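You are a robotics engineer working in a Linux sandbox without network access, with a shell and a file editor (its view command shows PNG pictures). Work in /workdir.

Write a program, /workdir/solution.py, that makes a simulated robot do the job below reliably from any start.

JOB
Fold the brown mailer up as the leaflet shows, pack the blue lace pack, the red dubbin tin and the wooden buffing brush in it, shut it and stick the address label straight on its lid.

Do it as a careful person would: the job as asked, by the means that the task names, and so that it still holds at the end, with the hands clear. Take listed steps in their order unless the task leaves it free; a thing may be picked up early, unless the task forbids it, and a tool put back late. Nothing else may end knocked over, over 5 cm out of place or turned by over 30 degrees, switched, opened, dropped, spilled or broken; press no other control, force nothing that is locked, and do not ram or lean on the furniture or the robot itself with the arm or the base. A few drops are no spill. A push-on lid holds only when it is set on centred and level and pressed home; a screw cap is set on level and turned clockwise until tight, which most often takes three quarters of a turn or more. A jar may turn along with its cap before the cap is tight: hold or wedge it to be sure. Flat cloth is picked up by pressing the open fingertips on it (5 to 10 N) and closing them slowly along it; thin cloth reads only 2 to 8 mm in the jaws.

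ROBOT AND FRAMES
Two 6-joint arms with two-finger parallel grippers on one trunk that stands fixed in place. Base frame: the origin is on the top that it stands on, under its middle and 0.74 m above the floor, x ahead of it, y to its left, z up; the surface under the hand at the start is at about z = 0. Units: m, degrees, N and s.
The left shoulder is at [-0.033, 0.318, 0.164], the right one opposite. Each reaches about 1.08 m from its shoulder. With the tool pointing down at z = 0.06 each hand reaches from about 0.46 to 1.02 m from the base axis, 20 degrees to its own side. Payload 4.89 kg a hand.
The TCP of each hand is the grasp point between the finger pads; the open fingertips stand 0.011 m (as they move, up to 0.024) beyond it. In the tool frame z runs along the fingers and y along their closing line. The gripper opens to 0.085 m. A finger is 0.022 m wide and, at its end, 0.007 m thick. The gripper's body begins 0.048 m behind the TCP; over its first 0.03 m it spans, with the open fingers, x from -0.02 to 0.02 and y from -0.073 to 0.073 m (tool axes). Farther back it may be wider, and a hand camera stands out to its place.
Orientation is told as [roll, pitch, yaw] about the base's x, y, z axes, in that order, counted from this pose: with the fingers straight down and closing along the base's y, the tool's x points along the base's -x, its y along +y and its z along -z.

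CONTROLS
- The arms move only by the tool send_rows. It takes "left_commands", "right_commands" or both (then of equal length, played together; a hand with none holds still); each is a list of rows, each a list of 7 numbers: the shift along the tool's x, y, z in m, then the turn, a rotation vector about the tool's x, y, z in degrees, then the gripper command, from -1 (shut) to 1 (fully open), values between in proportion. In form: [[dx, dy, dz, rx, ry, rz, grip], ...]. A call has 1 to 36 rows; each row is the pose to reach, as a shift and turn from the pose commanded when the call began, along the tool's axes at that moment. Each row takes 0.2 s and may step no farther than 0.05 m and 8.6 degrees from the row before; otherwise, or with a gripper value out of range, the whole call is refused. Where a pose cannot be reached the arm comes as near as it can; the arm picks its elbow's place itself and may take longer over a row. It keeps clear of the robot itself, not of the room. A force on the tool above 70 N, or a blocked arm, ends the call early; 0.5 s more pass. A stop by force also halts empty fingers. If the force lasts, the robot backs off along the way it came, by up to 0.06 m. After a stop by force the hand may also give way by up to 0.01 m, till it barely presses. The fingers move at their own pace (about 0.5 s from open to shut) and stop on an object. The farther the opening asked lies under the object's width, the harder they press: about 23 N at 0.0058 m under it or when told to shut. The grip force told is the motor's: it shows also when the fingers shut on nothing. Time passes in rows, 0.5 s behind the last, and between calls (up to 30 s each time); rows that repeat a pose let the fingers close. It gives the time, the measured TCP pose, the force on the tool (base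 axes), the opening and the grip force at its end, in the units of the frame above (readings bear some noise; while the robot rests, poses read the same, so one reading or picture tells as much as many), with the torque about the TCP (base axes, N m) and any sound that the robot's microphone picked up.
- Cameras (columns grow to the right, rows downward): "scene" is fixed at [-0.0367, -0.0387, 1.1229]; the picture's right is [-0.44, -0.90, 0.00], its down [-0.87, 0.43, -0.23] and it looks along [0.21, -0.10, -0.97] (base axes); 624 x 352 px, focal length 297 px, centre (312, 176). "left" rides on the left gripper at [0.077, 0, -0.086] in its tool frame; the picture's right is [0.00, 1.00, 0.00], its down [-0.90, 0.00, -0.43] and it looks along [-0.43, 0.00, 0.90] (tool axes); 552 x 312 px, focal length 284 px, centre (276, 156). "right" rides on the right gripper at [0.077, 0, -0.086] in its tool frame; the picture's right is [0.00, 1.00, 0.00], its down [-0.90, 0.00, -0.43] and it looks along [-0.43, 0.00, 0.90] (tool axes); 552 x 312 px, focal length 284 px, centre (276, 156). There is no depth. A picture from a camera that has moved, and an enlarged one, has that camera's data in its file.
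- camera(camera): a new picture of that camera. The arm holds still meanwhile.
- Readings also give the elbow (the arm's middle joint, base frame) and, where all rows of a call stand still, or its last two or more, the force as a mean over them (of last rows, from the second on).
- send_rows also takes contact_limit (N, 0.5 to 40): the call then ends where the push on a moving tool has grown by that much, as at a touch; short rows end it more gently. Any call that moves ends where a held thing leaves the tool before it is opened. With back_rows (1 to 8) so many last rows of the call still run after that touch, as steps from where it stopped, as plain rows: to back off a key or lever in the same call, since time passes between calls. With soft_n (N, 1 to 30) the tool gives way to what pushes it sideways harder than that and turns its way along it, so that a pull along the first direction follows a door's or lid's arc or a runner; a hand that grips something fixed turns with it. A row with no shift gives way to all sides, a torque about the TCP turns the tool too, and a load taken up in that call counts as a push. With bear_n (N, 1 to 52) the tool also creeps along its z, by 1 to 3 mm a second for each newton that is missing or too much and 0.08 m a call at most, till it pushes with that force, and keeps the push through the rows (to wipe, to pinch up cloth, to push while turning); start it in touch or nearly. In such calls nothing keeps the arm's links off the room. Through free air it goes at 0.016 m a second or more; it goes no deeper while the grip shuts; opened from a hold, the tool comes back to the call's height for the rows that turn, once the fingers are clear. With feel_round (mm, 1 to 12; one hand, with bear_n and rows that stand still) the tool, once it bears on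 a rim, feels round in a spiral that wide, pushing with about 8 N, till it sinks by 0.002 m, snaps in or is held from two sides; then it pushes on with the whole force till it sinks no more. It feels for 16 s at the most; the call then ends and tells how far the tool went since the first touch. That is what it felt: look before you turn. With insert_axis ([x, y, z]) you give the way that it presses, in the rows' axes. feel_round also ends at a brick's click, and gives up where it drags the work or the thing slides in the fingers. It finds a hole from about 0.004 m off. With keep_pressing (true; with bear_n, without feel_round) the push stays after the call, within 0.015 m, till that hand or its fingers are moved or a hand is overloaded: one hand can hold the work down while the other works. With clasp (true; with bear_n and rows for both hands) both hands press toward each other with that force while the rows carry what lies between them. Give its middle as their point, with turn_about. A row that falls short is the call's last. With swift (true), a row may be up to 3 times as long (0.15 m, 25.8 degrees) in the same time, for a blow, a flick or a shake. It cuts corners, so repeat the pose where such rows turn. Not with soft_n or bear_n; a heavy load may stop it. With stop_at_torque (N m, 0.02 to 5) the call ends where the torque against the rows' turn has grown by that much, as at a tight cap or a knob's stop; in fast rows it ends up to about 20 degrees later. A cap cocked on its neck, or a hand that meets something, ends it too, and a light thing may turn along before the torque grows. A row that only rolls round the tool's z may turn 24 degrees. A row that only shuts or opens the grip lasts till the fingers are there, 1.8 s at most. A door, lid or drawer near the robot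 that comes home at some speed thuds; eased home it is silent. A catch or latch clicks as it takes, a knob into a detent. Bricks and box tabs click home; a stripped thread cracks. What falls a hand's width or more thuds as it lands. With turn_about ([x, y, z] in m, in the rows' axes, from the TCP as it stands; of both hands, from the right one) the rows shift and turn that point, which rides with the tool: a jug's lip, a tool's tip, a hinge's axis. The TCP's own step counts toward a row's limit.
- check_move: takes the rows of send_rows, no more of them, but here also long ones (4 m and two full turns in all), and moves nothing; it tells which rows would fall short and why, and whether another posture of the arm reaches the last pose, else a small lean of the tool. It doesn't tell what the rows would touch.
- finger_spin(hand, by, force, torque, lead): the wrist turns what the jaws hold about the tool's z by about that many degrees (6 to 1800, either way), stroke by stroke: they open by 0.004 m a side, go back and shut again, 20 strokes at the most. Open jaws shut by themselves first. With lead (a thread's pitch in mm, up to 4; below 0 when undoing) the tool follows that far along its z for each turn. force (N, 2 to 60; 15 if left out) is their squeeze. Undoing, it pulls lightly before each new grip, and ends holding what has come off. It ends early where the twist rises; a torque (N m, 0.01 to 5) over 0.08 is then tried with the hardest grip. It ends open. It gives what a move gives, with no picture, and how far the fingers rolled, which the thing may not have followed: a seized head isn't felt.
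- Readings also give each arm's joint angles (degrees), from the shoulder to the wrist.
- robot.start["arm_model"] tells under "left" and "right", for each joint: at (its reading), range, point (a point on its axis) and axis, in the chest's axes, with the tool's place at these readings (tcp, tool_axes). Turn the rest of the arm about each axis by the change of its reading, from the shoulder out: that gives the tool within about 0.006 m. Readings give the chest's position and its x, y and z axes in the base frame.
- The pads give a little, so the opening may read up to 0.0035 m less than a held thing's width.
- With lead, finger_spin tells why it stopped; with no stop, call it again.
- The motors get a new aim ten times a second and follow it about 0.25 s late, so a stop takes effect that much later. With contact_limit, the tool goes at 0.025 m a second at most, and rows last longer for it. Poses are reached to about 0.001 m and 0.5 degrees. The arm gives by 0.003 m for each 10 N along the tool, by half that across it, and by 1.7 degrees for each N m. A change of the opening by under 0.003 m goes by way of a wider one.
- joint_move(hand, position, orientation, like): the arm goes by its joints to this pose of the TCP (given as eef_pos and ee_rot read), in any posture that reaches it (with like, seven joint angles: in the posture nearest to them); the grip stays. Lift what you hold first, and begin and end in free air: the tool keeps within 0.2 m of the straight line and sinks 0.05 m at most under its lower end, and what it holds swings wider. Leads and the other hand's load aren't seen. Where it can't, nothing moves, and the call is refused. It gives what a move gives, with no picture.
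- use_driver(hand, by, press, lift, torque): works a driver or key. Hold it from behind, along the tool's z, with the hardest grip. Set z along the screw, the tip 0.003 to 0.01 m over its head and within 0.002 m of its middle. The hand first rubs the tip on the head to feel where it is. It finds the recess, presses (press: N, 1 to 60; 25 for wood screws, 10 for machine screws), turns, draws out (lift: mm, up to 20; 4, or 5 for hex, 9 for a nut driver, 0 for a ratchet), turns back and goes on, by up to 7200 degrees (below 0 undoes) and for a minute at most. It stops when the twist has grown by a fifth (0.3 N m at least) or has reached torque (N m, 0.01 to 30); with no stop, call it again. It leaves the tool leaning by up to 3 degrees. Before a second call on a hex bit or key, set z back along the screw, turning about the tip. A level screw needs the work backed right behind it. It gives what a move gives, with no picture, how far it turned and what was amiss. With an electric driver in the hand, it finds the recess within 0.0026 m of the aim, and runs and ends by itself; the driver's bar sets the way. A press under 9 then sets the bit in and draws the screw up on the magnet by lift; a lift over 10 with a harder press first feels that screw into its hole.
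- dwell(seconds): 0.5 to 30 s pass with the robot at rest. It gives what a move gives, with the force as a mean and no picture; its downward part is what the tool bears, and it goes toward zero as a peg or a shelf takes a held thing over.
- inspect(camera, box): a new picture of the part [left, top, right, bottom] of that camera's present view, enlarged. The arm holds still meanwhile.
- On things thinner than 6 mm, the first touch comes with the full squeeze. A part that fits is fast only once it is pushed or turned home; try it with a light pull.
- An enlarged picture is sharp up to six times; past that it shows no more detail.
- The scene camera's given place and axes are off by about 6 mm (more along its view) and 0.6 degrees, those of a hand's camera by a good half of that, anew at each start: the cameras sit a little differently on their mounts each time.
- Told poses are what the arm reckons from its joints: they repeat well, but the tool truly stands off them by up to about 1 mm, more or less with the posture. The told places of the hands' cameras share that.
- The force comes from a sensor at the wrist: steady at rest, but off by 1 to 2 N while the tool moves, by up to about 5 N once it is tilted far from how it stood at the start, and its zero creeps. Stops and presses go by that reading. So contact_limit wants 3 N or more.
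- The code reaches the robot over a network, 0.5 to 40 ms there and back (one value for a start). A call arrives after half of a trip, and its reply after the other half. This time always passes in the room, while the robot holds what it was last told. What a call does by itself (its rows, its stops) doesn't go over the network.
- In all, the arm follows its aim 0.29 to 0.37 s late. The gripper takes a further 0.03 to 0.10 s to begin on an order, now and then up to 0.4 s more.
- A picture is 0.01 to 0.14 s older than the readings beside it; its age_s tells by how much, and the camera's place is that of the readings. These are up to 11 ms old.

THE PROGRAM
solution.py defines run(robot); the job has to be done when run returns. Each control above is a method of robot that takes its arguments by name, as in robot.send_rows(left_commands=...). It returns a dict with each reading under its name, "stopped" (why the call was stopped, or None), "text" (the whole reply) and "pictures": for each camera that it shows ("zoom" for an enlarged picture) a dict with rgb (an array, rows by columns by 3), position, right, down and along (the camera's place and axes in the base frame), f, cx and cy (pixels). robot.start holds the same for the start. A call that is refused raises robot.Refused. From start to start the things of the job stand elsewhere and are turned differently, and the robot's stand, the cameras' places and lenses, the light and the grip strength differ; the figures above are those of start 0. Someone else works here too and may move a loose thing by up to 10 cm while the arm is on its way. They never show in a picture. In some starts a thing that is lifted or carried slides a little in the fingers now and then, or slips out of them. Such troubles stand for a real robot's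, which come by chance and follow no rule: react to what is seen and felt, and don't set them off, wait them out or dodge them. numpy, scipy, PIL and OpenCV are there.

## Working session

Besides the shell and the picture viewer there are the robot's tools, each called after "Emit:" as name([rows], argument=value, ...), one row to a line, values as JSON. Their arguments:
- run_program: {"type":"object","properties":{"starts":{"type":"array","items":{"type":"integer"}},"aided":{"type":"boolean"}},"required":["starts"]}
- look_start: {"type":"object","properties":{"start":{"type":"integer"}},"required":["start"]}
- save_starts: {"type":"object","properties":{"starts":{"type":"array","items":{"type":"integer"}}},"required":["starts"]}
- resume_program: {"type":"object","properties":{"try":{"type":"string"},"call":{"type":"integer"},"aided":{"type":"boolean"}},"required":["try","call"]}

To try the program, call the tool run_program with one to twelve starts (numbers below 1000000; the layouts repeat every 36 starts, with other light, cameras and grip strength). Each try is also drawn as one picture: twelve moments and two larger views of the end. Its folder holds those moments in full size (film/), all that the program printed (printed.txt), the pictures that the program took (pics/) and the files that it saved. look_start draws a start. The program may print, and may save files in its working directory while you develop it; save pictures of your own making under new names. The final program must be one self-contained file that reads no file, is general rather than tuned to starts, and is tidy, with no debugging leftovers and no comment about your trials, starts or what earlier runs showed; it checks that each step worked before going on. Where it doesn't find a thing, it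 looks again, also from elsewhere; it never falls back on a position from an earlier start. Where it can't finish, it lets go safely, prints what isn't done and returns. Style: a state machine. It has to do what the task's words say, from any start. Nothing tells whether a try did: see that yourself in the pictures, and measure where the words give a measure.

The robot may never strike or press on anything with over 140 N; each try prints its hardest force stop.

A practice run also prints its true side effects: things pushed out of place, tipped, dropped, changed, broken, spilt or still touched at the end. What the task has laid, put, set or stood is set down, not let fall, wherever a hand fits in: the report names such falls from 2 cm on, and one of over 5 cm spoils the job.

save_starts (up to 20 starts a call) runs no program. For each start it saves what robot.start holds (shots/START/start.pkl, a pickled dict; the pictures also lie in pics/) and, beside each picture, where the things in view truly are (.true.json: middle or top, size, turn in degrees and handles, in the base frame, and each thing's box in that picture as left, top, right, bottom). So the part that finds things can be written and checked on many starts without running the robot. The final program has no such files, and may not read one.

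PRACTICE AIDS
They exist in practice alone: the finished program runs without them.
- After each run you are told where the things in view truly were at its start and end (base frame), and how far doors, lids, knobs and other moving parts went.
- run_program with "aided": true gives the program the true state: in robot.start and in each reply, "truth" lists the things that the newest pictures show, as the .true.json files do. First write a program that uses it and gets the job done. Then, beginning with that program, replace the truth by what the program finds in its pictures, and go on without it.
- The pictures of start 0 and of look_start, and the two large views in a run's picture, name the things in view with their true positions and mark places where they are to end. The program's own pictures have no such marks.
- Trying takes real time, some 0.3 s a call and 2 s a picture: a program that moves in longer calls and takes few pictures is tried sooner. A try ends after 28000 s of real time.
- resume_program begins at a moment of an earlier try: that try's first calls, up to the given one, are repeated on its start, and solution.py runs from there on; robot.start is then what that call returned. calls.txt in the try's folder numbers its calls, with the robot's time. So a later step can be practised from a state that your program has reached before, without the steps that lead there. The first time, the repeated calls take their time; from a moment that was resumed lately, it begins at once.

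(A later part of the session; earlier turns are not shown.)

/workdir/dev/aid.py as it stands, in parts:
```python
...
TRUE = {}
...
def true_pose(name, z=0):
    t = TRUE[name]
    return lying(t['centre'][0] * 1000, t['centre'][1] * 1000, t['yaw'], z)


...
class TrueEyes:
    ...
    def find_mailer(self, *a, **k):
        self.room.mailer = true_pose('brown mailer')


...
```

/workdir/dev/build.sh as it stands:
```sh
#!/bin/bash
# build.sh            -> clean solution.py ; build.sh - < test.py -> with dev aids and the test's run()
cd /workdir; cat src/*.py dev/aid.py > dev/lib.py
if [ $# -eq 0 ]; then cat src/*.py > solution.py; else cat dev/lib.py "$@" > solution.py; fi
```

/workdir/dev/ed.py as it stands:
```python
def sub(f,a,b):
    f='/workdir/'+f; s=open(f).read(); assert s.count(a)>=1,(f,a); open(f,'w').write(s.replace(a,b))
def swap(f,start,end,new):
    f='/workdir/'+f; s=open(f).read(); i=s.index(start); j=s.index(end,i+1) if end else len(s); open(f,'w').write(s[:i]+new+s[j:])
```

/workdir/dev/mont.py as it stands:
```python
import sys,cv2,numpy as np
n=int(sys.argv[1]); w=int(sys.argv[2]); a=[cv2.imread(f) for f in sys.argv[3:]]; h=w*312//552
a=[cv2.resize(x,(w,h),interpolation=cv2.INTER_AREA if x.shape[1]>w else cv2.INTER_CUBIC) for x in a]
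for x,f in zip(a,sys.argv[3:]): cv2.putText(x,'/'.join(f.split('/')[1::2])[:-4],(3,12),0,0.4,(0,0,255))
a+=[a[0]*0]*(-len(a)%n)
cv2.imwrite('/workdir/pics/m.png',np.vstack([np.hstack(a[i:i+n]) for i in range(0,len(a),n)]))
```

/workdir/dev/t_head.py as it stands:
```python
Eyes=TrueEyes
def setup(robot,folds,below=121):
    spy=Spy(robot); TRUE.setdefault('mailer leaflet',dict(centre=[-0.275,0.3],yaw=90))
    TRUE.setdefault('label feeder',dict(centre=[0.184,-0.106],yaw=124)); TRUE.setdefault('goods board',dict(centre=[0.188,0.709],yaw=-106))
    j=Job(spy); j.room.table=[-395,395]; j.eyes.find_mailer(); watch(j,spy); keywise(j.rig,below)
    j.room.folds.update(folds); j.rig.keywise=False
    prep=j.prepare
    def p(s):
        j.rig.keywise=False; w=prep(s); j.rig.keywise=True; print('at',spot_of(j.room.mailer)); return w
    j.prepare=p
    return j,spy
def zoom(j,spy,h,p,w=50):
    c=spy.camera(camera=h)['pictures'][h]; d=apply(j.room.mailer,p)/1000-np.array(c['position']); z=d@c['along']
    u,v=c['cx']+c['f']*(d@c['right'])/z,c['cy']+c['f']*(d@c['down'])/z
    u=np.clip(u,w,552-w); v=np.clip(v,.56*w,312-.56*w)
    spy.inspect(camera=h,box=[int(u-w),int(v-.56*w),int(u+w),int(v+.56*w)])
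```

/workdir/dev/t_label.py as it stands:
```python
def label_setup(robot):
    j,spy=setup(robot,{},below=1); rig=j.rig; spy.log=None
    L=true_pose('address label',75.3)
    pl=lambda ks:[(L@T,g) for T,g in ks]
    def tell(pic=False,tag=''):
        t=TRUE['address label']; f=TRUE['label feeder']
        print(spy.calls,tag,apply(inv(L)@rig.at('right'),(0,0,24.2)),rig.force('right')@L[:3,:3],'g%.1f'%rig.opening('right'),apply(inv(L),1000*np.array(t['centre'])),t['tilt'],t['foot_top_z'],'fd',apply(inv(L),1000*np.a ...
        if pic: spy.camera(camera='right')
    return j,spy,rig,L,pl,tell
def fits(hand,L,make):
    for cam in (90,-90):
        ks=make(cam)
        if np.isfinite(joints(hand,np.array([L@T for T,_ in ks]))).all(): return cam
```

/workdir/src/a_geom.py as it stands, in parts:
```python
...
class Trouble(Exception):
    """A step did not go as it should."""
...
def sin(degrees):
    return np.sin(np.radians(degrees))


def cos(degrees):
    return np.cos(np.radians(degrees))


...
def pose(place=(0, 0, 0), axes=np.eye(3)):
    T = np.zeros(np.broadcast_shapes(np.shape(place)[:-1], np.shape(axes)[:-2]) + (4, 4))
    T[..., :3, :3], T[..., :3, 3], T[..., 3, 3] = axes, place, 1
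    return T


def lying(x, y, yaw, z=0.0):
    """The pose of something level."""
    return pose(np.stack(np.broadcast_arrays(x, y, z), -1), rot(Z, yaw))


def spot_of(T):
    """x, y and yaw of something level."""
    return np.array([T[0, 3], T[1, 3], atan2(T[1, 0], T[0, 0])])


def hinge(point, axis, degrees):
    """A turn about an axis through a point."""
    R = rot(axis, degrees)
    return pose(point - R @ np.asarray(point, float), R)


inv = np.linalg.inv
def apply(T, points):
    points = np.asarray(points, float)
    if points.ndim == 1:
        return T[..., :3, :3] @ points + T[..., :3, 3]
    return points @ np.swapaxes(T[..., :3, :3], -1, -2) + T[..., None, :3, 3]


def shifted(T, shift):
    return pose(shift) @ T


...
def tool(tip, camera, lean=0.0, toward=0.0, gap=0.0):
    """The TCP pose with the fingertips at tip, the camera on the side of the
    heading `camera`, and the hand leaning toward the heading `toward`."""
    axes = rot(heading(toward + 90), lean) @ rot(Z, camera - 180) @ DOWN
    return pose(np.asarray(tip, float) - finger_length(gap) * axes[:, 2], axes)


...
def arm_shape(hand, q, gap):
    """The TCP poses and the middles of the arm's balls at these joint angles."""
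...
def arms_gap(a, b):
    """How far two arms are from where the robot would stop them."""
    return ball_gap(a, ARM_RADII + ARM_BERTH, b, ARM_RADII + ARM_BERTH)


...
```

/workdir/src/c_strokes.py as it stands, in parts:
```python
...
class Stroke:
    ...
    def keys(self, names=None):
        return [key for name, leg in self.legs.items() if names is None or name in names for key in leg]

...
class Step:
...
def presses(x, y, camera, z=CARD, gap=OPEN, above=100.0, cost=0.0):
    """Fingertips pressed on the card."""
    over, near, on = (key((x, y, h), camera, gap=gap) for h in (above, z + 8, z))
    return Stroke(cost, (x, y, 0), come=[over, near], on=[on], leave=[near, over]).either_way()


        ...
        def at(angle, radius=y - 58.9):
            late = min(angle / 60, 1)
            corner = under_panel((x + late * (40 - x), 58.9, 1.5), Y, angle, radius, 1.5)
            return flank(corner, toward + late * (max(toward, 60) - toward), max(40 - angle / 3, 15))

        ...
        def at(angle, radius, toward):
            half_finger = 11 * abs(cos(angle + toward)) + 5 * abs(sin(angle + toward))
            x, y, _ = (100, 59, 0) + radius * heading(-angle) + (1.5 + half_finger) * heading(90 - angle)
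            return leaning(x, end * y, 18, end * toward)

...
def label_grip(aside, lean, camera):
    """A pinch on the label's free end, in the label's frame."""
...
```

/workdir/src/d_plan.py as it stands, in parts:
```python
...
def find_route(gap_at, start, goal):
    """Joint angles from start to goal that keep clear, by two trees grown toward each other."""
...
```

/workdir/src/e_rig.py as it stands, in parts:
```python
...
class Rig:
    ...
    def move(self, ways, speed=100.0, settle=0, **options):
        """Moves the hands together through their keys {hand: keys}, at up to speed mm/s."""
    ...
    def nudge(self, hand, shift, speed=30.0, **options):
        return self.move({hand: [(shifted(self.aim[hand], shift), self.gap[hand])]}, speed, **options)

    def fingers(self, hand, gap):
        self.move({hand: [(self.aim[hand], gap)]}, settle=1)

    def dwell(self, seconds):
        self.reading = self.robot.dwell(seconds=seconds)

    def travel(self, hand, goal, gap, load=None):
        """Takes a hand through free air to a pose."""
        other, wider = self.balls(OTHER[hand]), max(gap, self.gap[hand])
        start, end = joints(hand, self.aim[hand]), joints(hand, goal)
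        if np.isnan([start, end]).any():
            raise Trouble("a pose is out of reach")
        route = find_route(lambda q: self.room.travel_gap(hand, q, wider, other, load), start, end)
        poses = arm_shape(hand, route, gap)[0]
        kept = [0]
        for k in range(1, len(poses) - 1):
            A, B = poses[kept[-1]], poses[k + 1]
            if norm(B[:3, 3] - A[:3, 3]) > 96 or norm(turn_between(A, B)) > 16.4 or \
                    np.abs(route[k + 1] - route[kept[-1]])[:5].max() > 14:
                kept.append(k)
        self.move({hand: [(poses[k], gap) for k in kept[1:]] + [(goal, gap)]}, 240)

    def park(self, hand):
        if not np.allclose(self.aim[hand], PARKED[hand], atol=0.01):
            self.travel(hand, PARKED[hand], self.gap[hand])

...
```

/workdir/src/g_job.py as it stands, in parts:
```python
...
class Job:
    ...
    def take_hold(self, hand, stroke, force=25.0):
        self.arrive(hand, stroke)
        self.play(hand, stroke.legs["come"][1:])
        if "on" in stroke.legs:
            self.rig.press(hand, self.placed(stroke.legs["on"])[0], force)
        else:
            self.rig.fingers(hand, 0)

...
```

```bash
cd /workdir && python - <<'EOF'
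import sys; sys.path.insert(0,'dev')
from ed import *
sub('src/e_rig.py','''        route = find_route(''','''        if arms_gap(arm_shape(hand, end, gap)[1], other) < -5:
            raise Trouble("the other arm is in the way")
        route = find_route(''')
EOF
dev/build.sh dev/t_head.py dev/t_label.py - <<'EOF'
def run(robot):
    j,spy,rig,L,pl,tell=label_setup(robot)
    cam=fits('right',L,lambda c:label_grip(0,80,c).keys())
    x=-40
    def tile(a,b=0,r=0):
        h=np.array([x,15.3,0])+30.7*np.array([0,-cos(b),sin(b)])
        return hinge((-16.7,0,0),Y,r)@tool(h+15*np.array([0,-cos(a),sin(a)]),270+cam,90-a,270),0.0
    rig.park('left')
    T=tile(8)[0]
    come=[(shifted(T,(0,-45,15)),30),(shifted(T,(0,-25,0)),30),(T,30)]
    rig.travel('right',*pl(come)[0])
    rig.move({'right':pl(come[1:])},60); tell(); rig.fingers('right',0); tell()
    seq=[(15,0,r) for r in (0,4,8,12,16,20,25,30,40)]
    for k in seq:
        rig.move({'right':pl([tile(*k)])},30,settle=2); tell(k in seq[0::4],k)
    rig.dwell(4); tell(True)
EOF
```

```text
(no output)
```

Emit:
run_program(starts=[1], aided=true)

```text
start 1: the program ran to its end; ended at 26 s after 18 calls; force stops 0; side effects: kit label is still touched; picture: runs/057_start1/film.png
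truly, at the start (base frame, m): brown mailer middle [0.246, 0.246, 0.002], turned 89.0 degrees; blue lace pack middle [0.102, 0.734, 0.018], turned -110.0 degrees; brown mailer inside top [0.242, 0.246, 0.003], turned 89.0 degrees; red dubbin tin middle [0.187, 0.704, 0.018], turned -114.0 degrees; wooden buffing brush middle [0.275, 0.684, 0.019], turned -103.0 degrees; address label middle [0.214, -0.086, 0.075], turned 124.0 degrees; brown mailer left front ear middle [0.34, 0.118, 0.002], turned to -0.0 degrees (shut 90.0, open 0.0); brown mailer left inner wall middle [0.242, 0.021, 0.002], turned to 0.0 degrees (shut 90.0, open 0.0); goods board middle [0.188, 0.709, 0.005], turned -106.0 degrees; brown mailer left wall top middle [0.243, 0.062, 0.002], turned to 0.0 degrees (shut 90.0, open 0.0); brown mailer left outer wall middle [0.244, 0.104, 0.002], turned to -0.0 degrees (shut 90.0, open 0.0); brown mailer front wall middle [0.344, 0.244, 0.002], turned to 0.0 degrees (shut 90.0, open 0.0); label feeder middle [0.184, -0.106, 0.038], turned 124.0 degrees; brown mailer left back ear middle [0.148, 0.121, 0.002], turned to 0.0 degrees (shut 90.0, open 0.0); brown mailer right front ear middle [0.345, 0.371, 0.002], turned to -0.0 degrees (shut 90.0, open 0.0); brown mailer right inner wall middle [0.25, 0.471, 0.002], turned to 0.0 degrees (shut 90.0, open 0.0)
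truly, at the end (base frame, m): brown mailer middle [0.246, 0.246, 0.002], turned 89.0 degrees; blue lace pack middle [0.102, 0.734, 0.018], turned -110.0 degrees; brown mailer inside top [0.242, 0.246, 0.003], turned 89.0 degrees; red dubbin tin middle [0.187, 0.704, 0.018], turned -114.0 degrees; wooden buffing brush middle [0.275, 0.684, 0.019], turned -103.0 degrees; address label middle [0.21, -0.082, 0.089], turned 124.0 degrees; label feeder middle [0.184, -0.106, 0.038], turned 124.0 degrees; brown mailer left inner wall middle [0.242, 0.021, 0.002], turned to 0.0 degrees (shut 90.0, open 0.0); brown mailer left wall top middle [0.243, 0.062, 0.002], turned to 0.0 degrees (shut 90.0, open 0.0); brown mailer left outer wall middle [0.244, 0.104, 0.002], turned to -0.0 degrees (shut 90.0, open 0.0); brown mailer left front ear middle [0.34, 0.118, 0.002], turned to -0.0 degrees (shut 90.0, open 0.0); brown mailer left back ear middle [0.148, 0.121, 0.002], turned to 0.0 degrees (shut 90.0, open 0.0); brown mailer left lid wing middle [0.051, 0.129, 0.002], turned to 0.0 degrees (shut 90.0, open 0.0); brown mailer front wall middle [0.344, 0.244, 0.002], turned to 0.0 degrees (shut 90.0, open 0.0); brown mailer back wall middle [0.149, 0.248, 0.002], turned to -0.0 degrees (shut 90.0, open 0.0); brown mailer right front ear middle [0.345, 0.371, 0.002], turned to -0.0 degrees (shut 90.0, open 0.0)
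truly, parts that move: brown mailer left front ear turns from 90 (shut) to 0 (open) degrees: -0 at the start, -0 to -0 on the way, -0 at the end; brown mailer left inner wall turns from 90 (shut) to 0 (open) degrees: 0 at the start, 0 to 0 on the way, 0 at the end; brown mailer left wall top turns from 90 (shut) to 0 (open) degrees: 0 at the start, 0 to 0 on the way, 0 at the end; brown mailer left outer wall turns from 90 (shut) to 0 (open) degrees: -0 at the start, -0 to -0 on the way, -0 at the end; brown mailer front wall turns from 90 (shut) to 0 (open) degrees: 0 at the start, 0 to 0 on the way, 0 at the end; brown mailer left back ear turns from 90 (shut) to 0 (open) degrees: 0 at the start, 0 to 0 on the way, 0 at the end; brown mailer right front ear turns from 90 (shut) to 0 (open) degrees: -0 at the start, -0 to -0 on the way, -0 at the end; brown mailer right inner wall turns from 90 (shut) to 0 (open) degrees: 0 at the start, 0 to 0 on the way, 0 at the end
3  [-39.7 -30.4   2.1] [ 1.7 -1.1  0. ] g30.4 [-0.  -0.  -0.3] 0 [0.074, 0.076] fd [ 36.1 -37.3] 0 
4  [-39.6 -30.5   2.3] [ 2.6 -2.1  1.4] g0.4 [-0.  -0.   1.7] 0 [0.074, 0.08] fd [ 36.1 -37.3] 0 
5 (15, 0, 0) [-39.8 -29.9   4. ] [ 1.9 -0.3 -0.9] g0.4 [-0.  -0.   3.7] 0 [0.074, 0.084] fd [ 36.1 -37.3] 0 
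7 (15, 0, 4) [-39.3 -30.1   5.7] [ 2.9 -1.1 -0.8] g0.4 [-0.  -0.   4.7] 0 [0.074, 0.086] fd [ 36.1 -37.3] 0 
8 (15, 0, 8) [-39.1 -29.9   7.2] [ 1.7 -1.3 -0.3] g0.4 [-0.  -0.   5.7] 0 [0.074, 0.088] fd [ 36.1 -37.3] 0 
9 (15, 0, 12) [-38.5 -29.8   8.6] [ 1.9 -1.1  0.2] g0.4 [0.6 0.8 6.7] 0 [0.074, 0.09] fd [ 36.1 -37.3] 0 
10 (15, 0, 16) [-37.9 -30.   10.1] [ 1.3 -1.3  0.2] g0.4 [1.4 0.3 7.7] 0 [0.074, 0.093] fd [ 36.1 -37.3] 0 
12 (15, 0, 20) [-36.9 -29.9  11.4] [ 1.1 -0.7 -0.7] g0.4 [1.4 0.3 8.7] 0 [0.074, 0.094] fd [ 36.1 -37.3] 0 
13 (15, 0, 25) [-36.  -30.1  13.3] [ 1.8 -0.1 -0.4] g0.4 [ 1.9  1.1 10.7] 0 [0.075, 0.097] fd [ 36.1 -37.3] 0 
14 (15, 0, 30) [-34.3 -30.5  14.7] [ 1.3 -1.5 -1.3] g0.4 [ 2.8  0.5 11.7] 0 [0.075, 0.099] fd [ 36.1 -37.3] 0 
15 (15, 0, 40) [-31.6 -29.9  17.9] [ 1.1 -0.9 -0.6] g0.4 [ 5.6  1.1 13.7] 0 [0.075, 0.103] fd [ 36.1 -37.3] 0 
17  [-31.6 -29.9  17.9] [ 1.4 -1.  -0.8] g0.4 [ 5.6  1.1 13.7] 0 [0.075, 0.103] fd [ 36.1 -37.3] 0
```

```bash
cd /workdir && python dev/mont.py 2 600 $(ls runs/057_start1/pics/*.png | grep -v 000_)
```

```text
(no output)
```

View /workdir/pics/m.png

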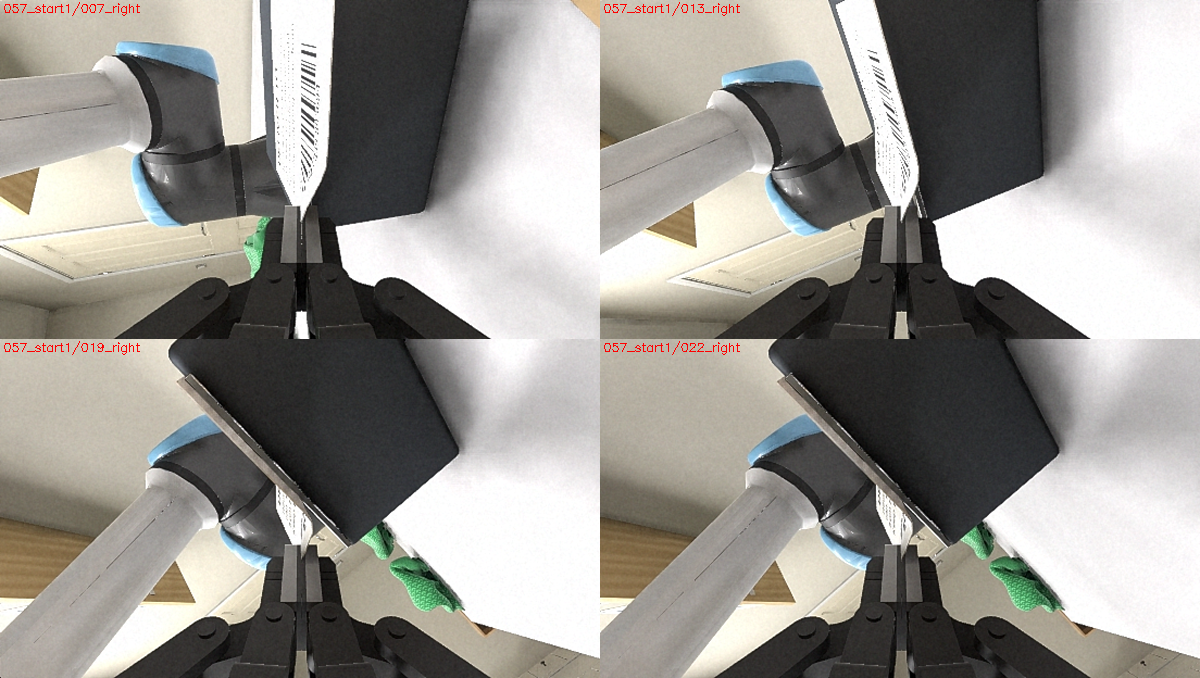

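```bash
cd /workdir && dev/build.sh dev/t_head.py dev/t_label.py - <<'EOF'
def run(robot):
    j,spy,rig,L,pl,tell=label_setup(robot)
    cam=fits('right',L,lambda c:label_grip(0,80,c).keys())
    x=-38
    def tile(a,r1=0,r2=0,r3=0,up=0):
        return pose((0,0,up))@hinge((50,0,0),Y,r3)@hinge((16.7,0,0),Y,r2-r3)@hinge((-16.7,0,0),Y,r1-r2)@tool(np.array([x,-15.3,0])+15*np.array([0,-cos(a),sin(a)]),270+cam,90-a,270),0.0
    rig.park('left')
    T=tile(8)[0]
    come=[(shifted(T,(0,-45,15)),30),(shifted(T,(0,-25,0)),30),(T,30)]
    rig.travel('right',*pl(come)[0])
    rig.travel('left',tool((270,110,150),80,40,70,80),80)
    rig.move({'right':pl(come[1:])},60); tell(); rig.fingers('right',0); tell()
    seq=[(15,20),(15,20,5),(15,20,10),(15,20,20),(15,20,30),(15,20,30,6),(15,20,30,15),(15,20,30,30),(15,20,30,30,10),(15,0,0,0,70)]
    for k in seq:
        rig.move({'right':pl([tile(*k)])},30,settle=2); tell(False,k)
        if k in seq[0::3]: spy.camera(camera='left')
        if TRUE['label feeder']['tilt']>2: break
    rig.dwell(2); tell(True); spy.camera(camera='left')
EOF
```

```text
(no output)
```

Emit:
run_program(starts=[1], aided=true)

```text
start 1: the program ran to its end; ended at 31 s after 22 calls; force stops 0; side effects: kit label is still touched; picture: runs/058_start1/film.png
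truly, at the start (base frame, m): brown mailer middle [0.246, 0.246, 0.002], turned 89.0 degrees; blue lace pack middle [0.102, 0.734, 0.018], turned -110.0 degrees; brown mailer inside top [0.242, 0.246, 0.003], turned 89.0 degrees; red dubbin tin middle [0.187, 0.704, 0.018], turned -114.0 degrees; wooden buffing brush middle [0.275, 0.684, 0.019], turned -103.0 degrees; address label middle [0.214, -0.086, 0.075], turned 124.0 degrees; brown mailer left front ear middle [0.34, 0.118, 0.002], turned to -0.0 degrees (shut 90.0, open 0.0); brown mailer left inner wall middle [0.242, 0.021, 0.002], turned to 0.0 degrees (shut 90.0, open 0.0); goods board middle [0.188, 0.709, 0.005], turned -106.0 degrees; brown mailer left wall top middle [0.243, 0.062, 0.002], turned to 0.0 degrees (shut 90.0, open 0.0); brown mailer left outer wall middle [0.244, 0.104, 0.002], turned to -0.0 degrees (shut 90.0, open 0.0); brown mailer front wall middle [0.344, 0.244, 0.002], turned to 0.0 degrees (shut 90.0, open 0.0); label feeder middle [0.184, -0.106, 0.038], turned 124.0 degrees; brown mailer left back ear middle [0.148, 0.121, 0.002], turned to 0.0 degrees (shut 90.0, open 0.0); brown mailer right front ear middle [0.345, 0.371, 0.002], turned to -0.0 degrees (shut 90.0, open 0.0); brown mailer right inner wall middle [0.25, 0.471, 0.002], turned to 0.0 degrees (shut 90.0, open 0.0)
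truly, at the end (base frame, m): brown mailer middle [0.246, 0.246, 0.002], turned 89.0 degrees; blue lace pack middle [0.102, 0.734, 0.018], turned -110.0 degrees; brown mailer inside top [0.242, 0.246, 0.003], turned 89.0 degrees; red dubbin tin middle [0.187, 0.704, 0.018], turned -114.0 degrees; wooden buffing brush middle [0.275, 0.684, 0.019], turned -103.0 degrees; address label middle [0.221, -0.083, 0.132], turned 118.0 degrees; label feeder middle [0.184, -0.106, 0.038], turned 124.0 degrees; brown mailer left outer wall middle [0.244, 0.104, 0.002], turned to -0.0 degrees (shut 90.0, open 0.0); brown mailer left wall top middle [0.243, 0.062, 0.002], turned to 0.0 degrees (shut 90.0, open 0.0); brown mailer left front ear middle [0.34, 0.118, 0.002], turned to -0.0 degrees (shut 90.0, open 0.0); brown mailer left inner wall middle [0.242, 0.021, 0.002], turned to 0.0 degrees (shut 90.0, open 0.0); brown mailer left back ear middle [0.148, 0.121, 0.002], turned to 0.0 degrees (shut 90.0, open 0.0); brown mailer front wall middle [0.344, 0.244, 0.002], turned to 0.0 degrees (shut 90.0, open 0.0); brown mailer back wall middle [0.149, 0.248, 0.002], turned to -0.0 degrees (shut 90.0, open 0.0); brown mailer left lid wing middle [0.051, 0.129, 0.002], turned to 0.0 degrees (shut 90.0, open 0.0); brown mailer lid middle [0.053, 0.25, 0.002], turned to -0.0 degrees (shut 90.0, open 0.0)
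truly, parts that move: brown mailer left front ear turns from 90 (shut) to 0 (open) degrees: -0 at the start, -0 to -0 on the way, -0 at the end; brown mailer left inner wall turns from 90 (shut) to 0 (open) degrees: 0 at the start, 0 to 0 on the way, 0 at the end; brown mailer left wall top turns from 90 (shut) to 0 (open) degrees: 0 at the start, 0 to 0 on the way, 0 at the end; brown mailer left outer wall turns from 90 (shut) to 0 (open) degrees: -0 at the start, -0 to -0 on the way, -0 at the end; brown mailer front wall turns from 90 (shut) to 0 (open) degrees: 0 at the start, 0 to 0 on the way, 0 at the end; brown mailer left back ear turns from 90 (shut) to 0 (open) degrees: 0 at the start, 0 to 0 on the way, 0 at the end; brown mailer right front ear turns from 90 (shut) to 0 (open) degrees: -0 at the start, -0 to -0 on the way, -0 at the end; brown mailer right inner wall turns from 90 (shut) to 0 (open) degrees: 0 at the start, 0 to 0 on the way, 0 at the end
4  [-38.2 -30.    2.2] [ 1.7 -1.3 -0.6] g30.4 [-0.  -0.  -0.3] 0 [0.074, 0.076] fd [ 36.1 -37.3] 0 
5  [-38.1 -30.2   2.3] [ 1.6 -1.7 -0.1] g0.4 [-0.  -0.   1.7] 0 [0.074, 0.08] fd [ 36.1 -37.3] 0 
6 (15, 20) [-35.5 -30.1  11.1] [ 0.5 -1.3 -1. ] g0.4 [1.4 0.3 8.7] 0 [0.074, 0.095] fd [ 36.1 -37.3] 0 
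8 (15, 20, 5) [-35.3 -29.8  14.2] [ 2.  -1.3 -0.9] g0.4 [ 1.4  0.3 10.7] 5 [0.074, 0.098] fd [ 36.1 -37.3] 0 
9 (15, 20, 10) [-34.6 -30.2  17.4] [ 1.7 -0.9 -0.8] g0.4 [ 1.9  1.1 12.7] 9 [0.075, 0.101] fd [ 36.1 -37.3] 0 
10 (15, 20, 20) [-33.3 -29.5  22.3] [ 1.5 -0.8 -0.8] g0.4 [ 3.3  1.4 14.7] 12 [0.075, 0.106] fd [ 36.1 -37.3] 0 
12 (15, 20, 30) [-31.  -30.   27.8] [ 1.9 -0.9 -1. ] g0.4 [ 4.2  0.8 17.7] 16 [0.075, 0.111] fd [ 36.1 -37.3] 0 
13 (15, 20, 30, 6) [-31.2 -29.7  31.3] [ 1.4 -0.8 -0.8] g0.4 [ 4.2  0.8 19.7] 18 [0.075, 0.115] fd [ 36.1 -37.3] 0 
14 (15, 20, 30, 15) [-30.  -30.3  36.7] [ 1.4 -0.7 -0.7] g0.4 [ 4.2  0.8 22.7] 22 [0.075, 0.12] fd [ 36.1 -37.3] 0 
16 (15, 20, 30, 30) [-26.4 -29.9  44.4] [ 1.2 -0.6 -1. ] g0.4 [ 7.2 -0.  25.7] 26 [0.075, 0.128] fd [ 36.1 -37.3] 0 
17 (15, 20, 30, 30, 10) [-26.5 -30.   54.8] [ 1.2 -0.6 -1.2] g0.4 [ 5.5 -2.5 31.7] 31 [0.075, 0.138] fd [ 36.1 -37.3] 0 
18 (15, 0, 0, 0, 70) [-38.1 -29.6  74.2] [ 1.9 -0.6 -0.6] g0.4 [-1.4 -7.5 56.7] 33 [0.102, 0.161] fd [ 36.1 -37.3] 0 
20  [-38.1 -29.6  74.1] [ 2.1 -0.8 -0.4] g0.4 [-1.4 -7.5 56.7] 33 [0.102, 0.161] fd [ 36.1 -37.3] 0
```

```bash
cd /workdir && python dev/mont.py 2 600 $(ls runs/058_start1/pics/*.png | grep -v 000_)
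```

```text
(no output)
```

View /workdir/pics/m.png

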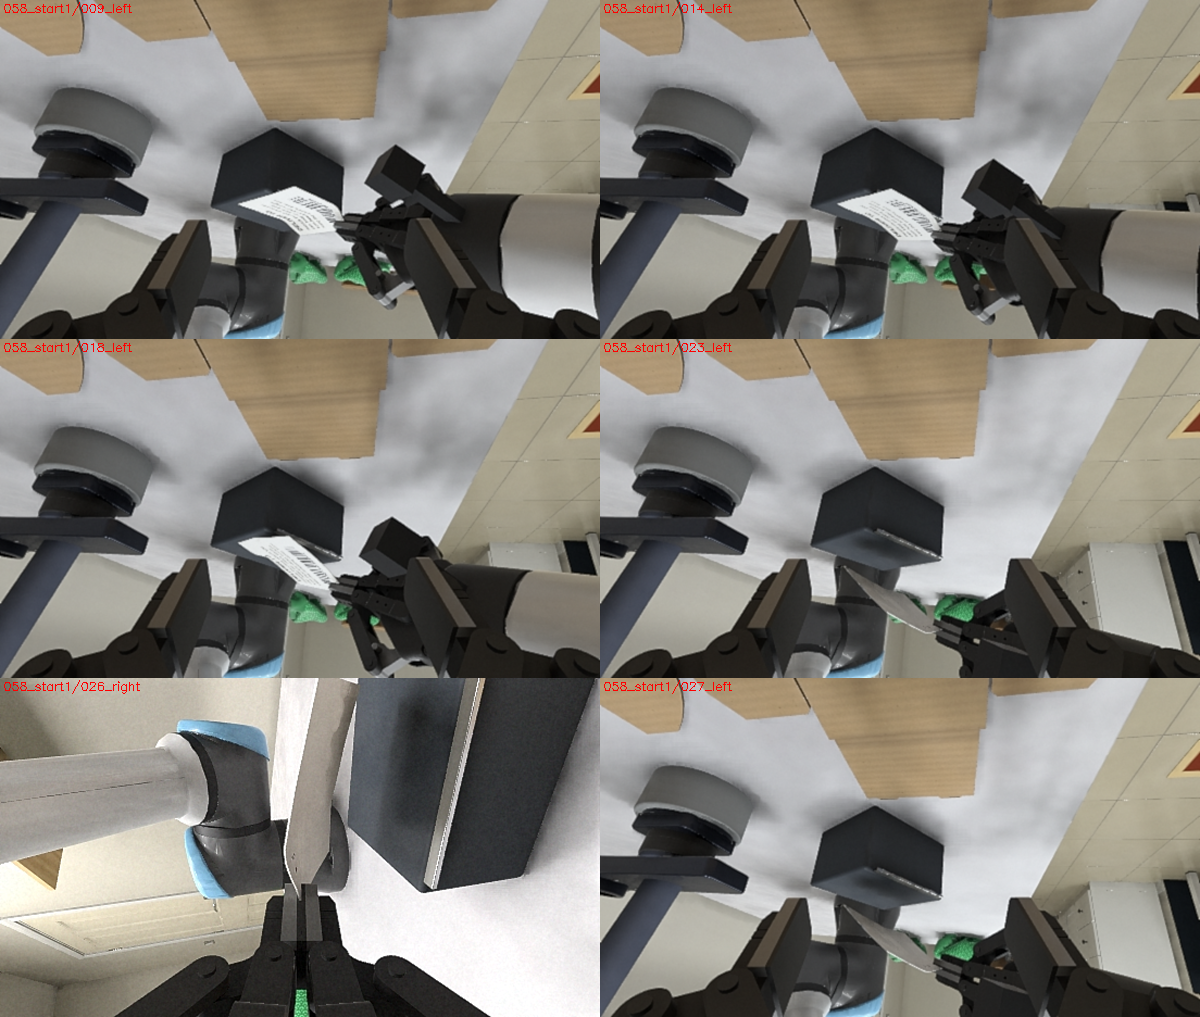

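```bash
cd /workdir
dev/build.sh dev/t_head.py dev/t_label.py - <<'EOF'
def run(robot):
    j,spy,rig,L,pl,tell=label_setup(robot)
    cam=fits('right',L,lambda c:label_grip(0,80,c).keys())
    x=-38
    def tile(a,r1=0,r2=0,r3=0,up=0):
        return pose((0,0,up))@hinge((50,0,0),Y,r3)@hinge((16.7,0,0),Y,r2-r3)@hinge((-16.7,0,0),Y,r1-r2)@tool(np.array([x,-15.3,0])+15*np.array([0,-cos(a),sin(a)]),270+cam,90-a,270),0.0
    rig.park('left')
    T=tile(8)[0]
    come=[(shifted(T,(0,-45,15)),30),(shifted(T,(0,-25,0)),30),(T,30)]
    rig.travel('right',*pl(come)[0])
    rig.move({'right':pl(come[1:])},60); rig.fingers('right',0)
    rig.move({'right':pl([tile(*k) for k in [(15,20),(15,20,20),(15,20,30,30),(15,0,0,0,90)]])},40)
    def rel(tag):
        t=TRUE['address label']; print(tag,apply(inv(rig.at('right')),1000*np.array(t['centre'])),t['yaw'],t['tilt'],t['foot_top_z'],t['size'])
    rel('h')
    for k in ((0,0,0,0,110),(0,-20,0,0,110),(-10,-20,0,0,110),(40,0,0,0,110),(40,-20,0,0,110),(85,0,0,0,110)):
        rig.move({'right':pl([tile(*k)])},60,settle=3); rel(k)
    F=TRUE['label feeder']
    L[:]=lying(270,150,124,3.3)
    rig.travel('right',*pl([tile(40,0,0,0,150)])[0])
    def t2(tag): tell(False,tag); print('   yaw',TRUE['address label']['yaw'],spot_of(true_pose('brown mailer')))
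    for up in (70,55,40,25,12,5,0):
        rig.move({'right':pl([tile(40,0,0,0,up)])},40,settle=2); t2(up)
    spy.camera(camera='right')
    rig.nudge('right',L[:3,:3]@(0,-10,0),settle=2); t2('slide')
    rig.nudge('right',5*Z); rig.fingers('right',10); t2('open'); spy.camera(camera='right')
    for k in range(3): rig.nudge('right',L[:3,:3]@(0,-10,4),settle=2); t2('back')
    spy.camera(camera='right')
EOF
```

```text
(no output)
```

Emit:
run_program(starts=[1], aided=true)

```text
start 1: the program ran to its end; ended at 48 s after 28 calls; force stops 0; side effects: kit label is still touched; picture: runs/059_start1/film.png
truly, at the start (base frame, m): brown mailer middle [0.246, 0.246, 0.002], turned 89.0 degrees; blue lace pack middle [0.102, 0.734, 0.018], turned -110.0 degrees; brown mailer inside top [0.242, 0.246, 0.003], turned 89.0 degrees; red dubbin tin middle [0.187, 0.704, 0.018], turned -114.0 degrees; wooden buffing brush middle [0.275, 0.684, 0.019], turned -103.0 degrees; address label middle [0.214, -0.086, 0.075], turned 124.0 degrees; brown mailer left front ear middle [0.34, 0.118, 0.002], turned to -0.0 degrees (shut 90.0, open 0.0); brown mailer left inner wall middle [0.242, 0.021, 0.002], turned to 0.0 degrees (shut 90.0, open 0.0); goods board middle [0.188, 0.709, 0.005], turned -106.0 degrees; brown mailer left wall top middle [0.243, 0.062, 0.002], turned to 0.0 degrees (shut 90.0, open 0.0); brown mailer left outer wall middle [0.244, 0.104, 0.002], turned to -0.0 degrees (shut 90.0, open 0.0); brown mailer front wall middle [0.344, 0.244, 0.002], turned to 0.0 degrees (shut 90.0, open 0.0); label feeder middle [0.184, -0.106, 0.038], turned 124.0 degrees; brown mailer left back ear middle [0.148, 0.121, 0.002], turned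 to 0.0 degrees (shut 90.0, open 0.0); brown mailer right front ear middle [0.345, 0.371, 0.002], turned to -0.0 degrees (shut 90.0, open 0.0); brown mailer right inner wall middle [0.25, 0.471, 0.002], turned to 0.0 degrees (shut 90.0, open 0.0)
truly, at the end (base frame, m): brown mailer middle [0.276, 0.267, 0.006], turned 96.0 degrees; blue lace pack middle [0.102, 0.734, 0.018], turned -110.0 degrees; brown mailer inside top [0.272, 0.267, 0.007], turned 96.0 degrees; red dubbin tin middle [0.187, 0.704, 0.018], turned -114.0 degrees; wooden buffing brush middle [0.275, 0.684, 0.019], turned -103.0 degrees; address label middle [0.301, 0.173, 0.025], turned 130.0 degrees; brown mailer left front ear middle [0.384, 0.15, 0.009], turned to -0.2 degrees (shut 90.0, open 0.0); brown mailer left outer wall middle [0.289, 0.126, 0.008], turned to -0.1 degrees (shut 90.0, open 0.0); brown mailer left wall top middle [0.293, 0.084, 0.009], turned to 0.3 degrees (shut 90.0, open 0.0); brown mailer front wall middle [0.372, 0.276, 0.007], turned to 0.0 degrees (shut 90.0, open 0.0); brown mailer left inner wall middle [0.297, 0.043, 0.01], turned to 0.2 degrees (shut 90.0, open 0.0); brown mailer left back ear middle [0.192, 0.132, 0.007], turned to -0.0 degrees (shut 90.0, open 0.0); brown mailer back wall middle [0.178, 0.257, 0.005], turned to -0.0 degrees (shut 90.0, open 0.0); brown mailer right front ear middle [0.359, 0.402, 0.004], turned to 0.2 degrees (shut 90.0, open 0.0); brown mailer right outer wall middle [0.262, 0.408, 0.003], turned to 0.4 degrees (shut 90.0, open 0.0); brown mailer left lid wing middle [0.095, 0.128, 0.006], turned to -0.0 degrees (shut 90.0, open 0.0)
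truly, parts that move: brown mailer left front ear turns from 90 (shut) to 0 (open) degrees: -0 at the start, -0.3 to -0 on the way, -0.2 at the end; brown mailer left inner wall turns from 90 (shut) to 0 (open) degrees: 0 at the start, 0 to 0.2 on the way, 0.2 at the end; brown mailer left wall top turns from 90 (shut) to 0 (open) degrees: 0 at the start, 0 to 0.3 on the way, 0.3 at the end; brown mailer left outer wall turns from 90 (shut) to 0 (open) degrees: -0 at the start, -0.6 to -0 on the way, -0.1 at the end; brown mailer front wall turns from 90 (shut) to 0 (open) degrees: 0 at the start, 0 to 0 on the way, 0 at the end; brown mailer left back ear turns from 90 (shut) to 0 (open) degrees: 0 at the start, 0 to 0 on the way, -0 at the end; brown mailer right front ear turns from 90 (shut) to 0 (open) degrees: -0 at the start, -0 to 0.2 on the way, 0.2 at the end; brown mailer right inner wall turns from 90 (shut) to 0 (open) degrees: 0 at the start, 0 to 0 on the way, 0 at the end
h [36.8 11.8 50.1] 118.0 33 [0.122, 0.181] [0.1, 0.092, 0.0]
(0, 0, 0, 0, 110) [36.5 12.6 50.1] 119.0 23 [0.15, 0.196] [0.1, 0.092, 0.0]
(0, -20, 0, 0, 110) [37.3 12.7 50.2] 120.0 20 [0.154, 0.203] [0.1, 0.092, 0.0]
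(-10, -20, 0, 0, 110) [37.1 13.8 50.5] 121.0 12 [0.163, 0.197] [0.1, 0.092, 0.0]
(40, 0, 0, 0, 110) [35.7  9.6 51.6] 117.0 51 [0.131, 0.209] [0.1, 0.092, 0.0]
(40, -20, 0, 0, 110) [36.8  8.3 52.1] 117.0 50 [0.129, 0.224] [0.1, 0.092, 0.0]
(85, 0, 0, 0, 110) [38.   1.8 53.7] 123.0 86 [0.124, 0.217] [0.1, 0.092, 0.0]
13 70 [-38.2 -26.   79.6] [ 1.5 -0.6 -0.3] g0.4 [ -2.  -11.9  54.7] 52 [0.019, 0.097] fd [214.5  34.7] 0 
   yaw 118.0 [246. 246.  89.]
14 55 [-38.1 -26.2  65. ] [ 1.3 -0.5 -0.3] g0.4 [ -2.  -11.9  40.7] 52 [0.005, 0.083] fd [214.5  34.7] 0 
   yaw 118.0 [246. 246.  89.]
15 40 [-38.1 -26.3  50.3] [ 1.3 -0.5 -0.3] g0.4 [ 0.3 -5.  30.7] 41 [0.003, 0.064] fd [214.5  34.7] 0 
   yaw 121.0 [246. 246.  89.]
16 25 [-38.2 -26.4  34.9] [ 1.4 -0.6 -0.2] g0.4 [ 0.8 -0.6 22.7] 26 [0.003, 0.049] fd [214.5  34.7] 0 
   yaw 123.0 [246. 246.  89.]
17 12 [-38.  -26.3  21.7] [ 1.3 -0.8 -0.2] g0.4 [ 1.1  1.7 15.7] 14 [0.003, 0.036] fd [214.5  34.7] 0 
   yaw 123.0 [246. 246.  89.]
18 5 [-38.1 -26.5  14.4] [ 1.3 -0.5 -0.1] g0.4 [ 1.1  1.7 12.7] 8 [0.003, 0.029] fd [214.5  34.7] 0 
   yaw 123.0 [246. 246.  89.]
19 0 [-38.4 -26.5   9.7] [ 0.8 -0.8 -0.6] g0.4 [ 0.3  2.2 10.7] 0 [0.003, 0.024] fd [214.5  34.7] 0 
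   yaw 124.0 [246. 246.  89.]
21 slide [-38.3 -36.6   9.7] [ 1.6 -0.5 -1. ] g0.4 [ 0.8 -7.8 10.7] 0 [0.003, 0.024] fd [214.5  34.7] 0 
   yaw 124.0 [254. 252.  89.]
23 open [-38.3 -36.5  14.7] [ 1.2 -0.5 -1.2] g9.9 [  1.3 -10.5  11.7] 0 [0.003, 0.026] fd [214.5  34.7] 0 
   yaw 124.0 [257. 253.  90.]
25 back [-38.  -46.3  18.5] [ 1.5 -0.5 -1. ] g9.9 [  2.7 -21.1  14.7] 0 [0.003, 0.033] fd [214.5  34.7] 0 
   yaw 127.0 [264. 259.  92.]
26 back [-38.  -56.5  22.3] [ 0.9 -0.8 -1.4] g9.9 [  2.9 -29.7  17.7] 1 [0.005, 0.037] fd [214.5  34.7] 0 
   yaw 129.0 [270. 263.  94.]
27 back [-37.8 -66.6  26.3] [ 0.8 -0.6 -1. ] g9.9 [  1.7 -38.6  21.7] 1 [0.008, 0.041] fd [214.5  34.7] 0 
   yaw 130.0 [276. 267.  96.]
```

```bash
cd /workdir && python dev/mont.py 3 480 $(ls runs/059_start1/pics/*.png | grep -v 000_)
```

```text
(no output)
```

View /workdir/pics/m.png

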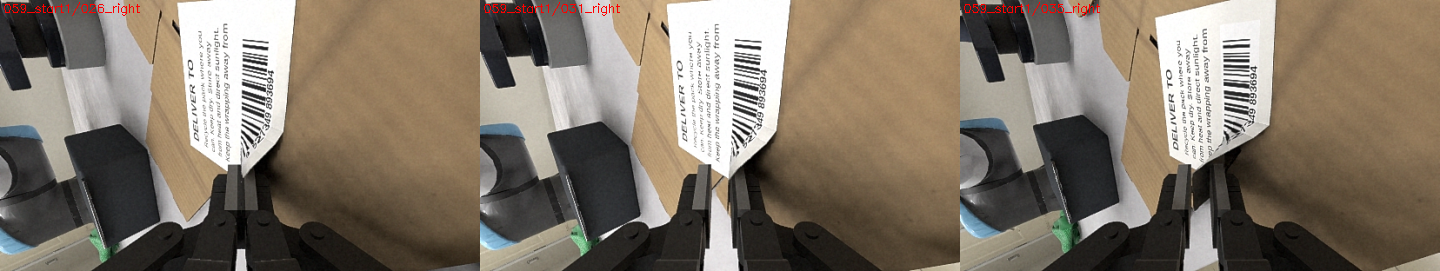

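```bash
cd /workdir
dev/build.sh dev/t_head.py dev/t_label.py - <<'EOF'
def run(robot):
    j,spy,rig,L,pl,tell=label_setup(robot)
    L[:]=lying(214,-86,124,75.3)
    cam=fits('right',L,lambda c:label_grip(0,80,c).keys())
    x=-38; rig.gap['right']=0
    def tile(a): return tool(np.array([x,-15.3,0])+15*np.array([0,-cos(a),sin(a)]),270+cam,90-a,270),0.0
    L[:]=lying(270,150,124,3.3)
    def t2(tag): tell(False,tag); print('   yaw',TRUE['address label']['yaw'],spot_of(true_pose('brown mailer')))
    j.eyes.find_mailer()
    j.take_hold('left',presses(30,-60,270)[0],20)
    rig.move({'right':pl([tile(60)])},settle=2); t2('up')
    T=tile(60)[0]; n=np.array([0,sin(60),cos(60)])
    rig.move({'right':pl([(shifted(T,n*g/2),g) for g in (4,8,12,16,20)])},settle=2); t2('open')
    for k in (2,2,2,3,3,5,10): rig.nudge('right',L[:3,:3]@(0,-k,0),settle=3); t2('back')
    spy.camera(camera='right')
    rig.nudge('right',L[:3,:3]@(0,-5,30),settle=3); t2('up'); rig.dwell(3); t2('')
    spy.camera(camera='right')
EOF
```

```text
(no output)
```

Emit:
resume_program(try="059_start1", call=20, aided=true)

```text
start 1: the program crashed; ended at 40 s after 0 calls; force stops 0; side effects: kit label is still touched; picture: runs/060_start1/film.png
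truly, at the start (base frame, m): brown mailer middle [0.246, 0.246, 0.002], turned 89.0 degrees; blue lace pack middle [0.102, 0.734, 0.018], turned -110.0 degrees; brown mailer inside top [0.242, 0.246, 0.003], turned 89.0 degrees; red dubbin tin middle [0.187, 0.704, 0.018], turned -114.0 degrees; wooden buffing brush middle [0.275, 0.684, 0.019], turned -103.0 degrees; address label middle [0.214, -0.086, 0.075], turned 124.0 degrees; brown mailer left front ear middle [0.34, 0.118, 0.002], turned to -0.0 degrees (shut 90.0, open 0.0); brown mailer left inner wall middle [0.242, 0.021, 0.002], turned to 0.0 degrees (shut 90.0, open 0.0); goods board middle [0.188, 0.709, 0.005], turned -106.0 degrees; brown mailer left wall top middle [0.243, 0.062, 0.002], turned to 0.0 degrees (shut 90.0, open 0.0); brown mailer left outer wall middle [0.244, 0.104, 0.002], turned to -0.0 degrees (shut 90.0, open 0.0); brown mailer front wall middle [0.344, 0.244, 0.002], turned to 0.0 degrees (shut 90.0, open 0.0); label feeder middle [0.184, -0.106, 0.038], turned 124.0 degrees; brown mailer left back ear middle [0.148, 0.121, 0.002], turned to 0.0 degrees (shut 90.0, open 0.0); brown mailer right front ear middle [0.345, 0.371, 0.002], turned to -0.0 degrees (shut 90.0, open 0.0); brown mailer right inner wall middle [0.25, 0.471, 0.002], turned to 0.0 degrees (shut 90.0, open 0.0)
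truly, at the end (base frame, m): brown mailer middle [0.246, 0.246, 0.002], turned 89.0 degrees; blue lace pack middle [0.102, 0.734, 0.018], turned -110.0 degrees; brown mailer inside top [0.242, 0.246, 0.003], turned 89.0 degrees; red dubbin tin middle [0.187, 0.704, 0.018], turned -114.0 degrees; wooden buffing brush middle [0.275, 0.684, 0.019], turned -103.0 degrees; address label middle [0.268, 0.149, 0.014], turned 124.0 degrees; brown mailer left front ear middle [0.34, 0.118, 0.002], turned to -0.3 degrees (shut 90.0, open 0.0); brown mailer left outer wall middle [0.244, 0.104, 0.002], turned to -0.3 degrees (shut 90.0, open 0.0); brown mailer front wall middle [0.344, 0.245, 0.002], turned to 0.0 degrees (shut 90.0, open 0.0); brown mailer left wall top middle [0.243, 0.062, 0.002], turned to 0.3 degrees (shut 90.0, open 0.0); brown mailer left inner wall middle [0.243, 0.021, 0.002], turned to 0.2 degrees (shut 90.0, open 0.0); brown mailer left back ear middle [0.148, 0.122, 0.002], turned to 0.0 degrees (shut 90.0, open 0.0); brown mailer back wall middle [0.149, 0.248, 0.002], turned to -0.0 degrees (shut 90.0, open 0.0); brown mailer right front ear middle [0.345, 0.371, 0.002], turned to 0.0 degrees (shut 90.0, open 0.0); brown mailer right outer wall middle [0.249, 0.388, 0.002], turned to 0.1 degrees (shut 90.0, open 0.0); brown mailer left lid wing middle [0.051, 0.129, 0.002], turned to 0.0 degrees (shut 90.0, open 0.0)
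truly, parts that move: brown mailer left front ear turns from 90 (shut) to 0 (open) degrees: -0 at the start, -0.3 to -0 on the way, -0.3 at the end; brown mailer left inner wall turns from 90 (shut) to 0 (open) degrees: 0 at the start, 0 to 0.2 on the way, 0.2 at the end; brown mailer left wall top turns from 90 (shut) to 0 (open) degrees: 0 at the start, 0 to 0.3 on the way, 0.3 at the end; brown mailer left outer wall turns from 90 (shut) to 0 (open) degrees: -0 at the start, -0.3 to -0 on the way, -0.3 at the end; brown mailer front wall turns from 90 (shut) to 0 (open) degrees: 0 at the start, 0 to 0 on the way, 0 at the end; brown mailer left back ear turns from 90 (shut) to 0 (open) degrees: 0 at the start, 0 to 0 on the way, 0 at the end; brown mailer right front ear turns from 90 (shut) to 0 (open) degrees: -0 at the start, -0 to -0 on the way, 0 at the end; brown mailer right inner wall turns from 90 (shut) to 0 (open) degrees: 0 at the start, 0 to 0 on the way, 0 at the end
Traceback (most recent call last):
  File "solution.py", line 1265, in run
    j.take_hold('left',presses(30,-60,270)[0],20)
    ~~~~~~~~~~~^^^^^^^^^^^^^^^^^^^^^^^^^^^^^^^^^^
  File "solution.py", line 979, in take_hold
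    self.arrive(hand, stroke)
    ~~~~~~~~~~~^^^^^^^^^^^^^^
  File "solution.py", line 976, in arrive
    self.rig.travel(hand, *self.placed(stroke.legs["come"])[0], load)
    ~~~~~~~~~~~~~~~^^^^^^^^^^^^^^^^^^^^^^^^^^^^^^^^^^^^^^^^^^^^^^^^^^
  File "solution.py", line 930, in travel
    raise Trouble("a pose is out of reach")
<run_path>.Trouble: a pose is out of reach
```

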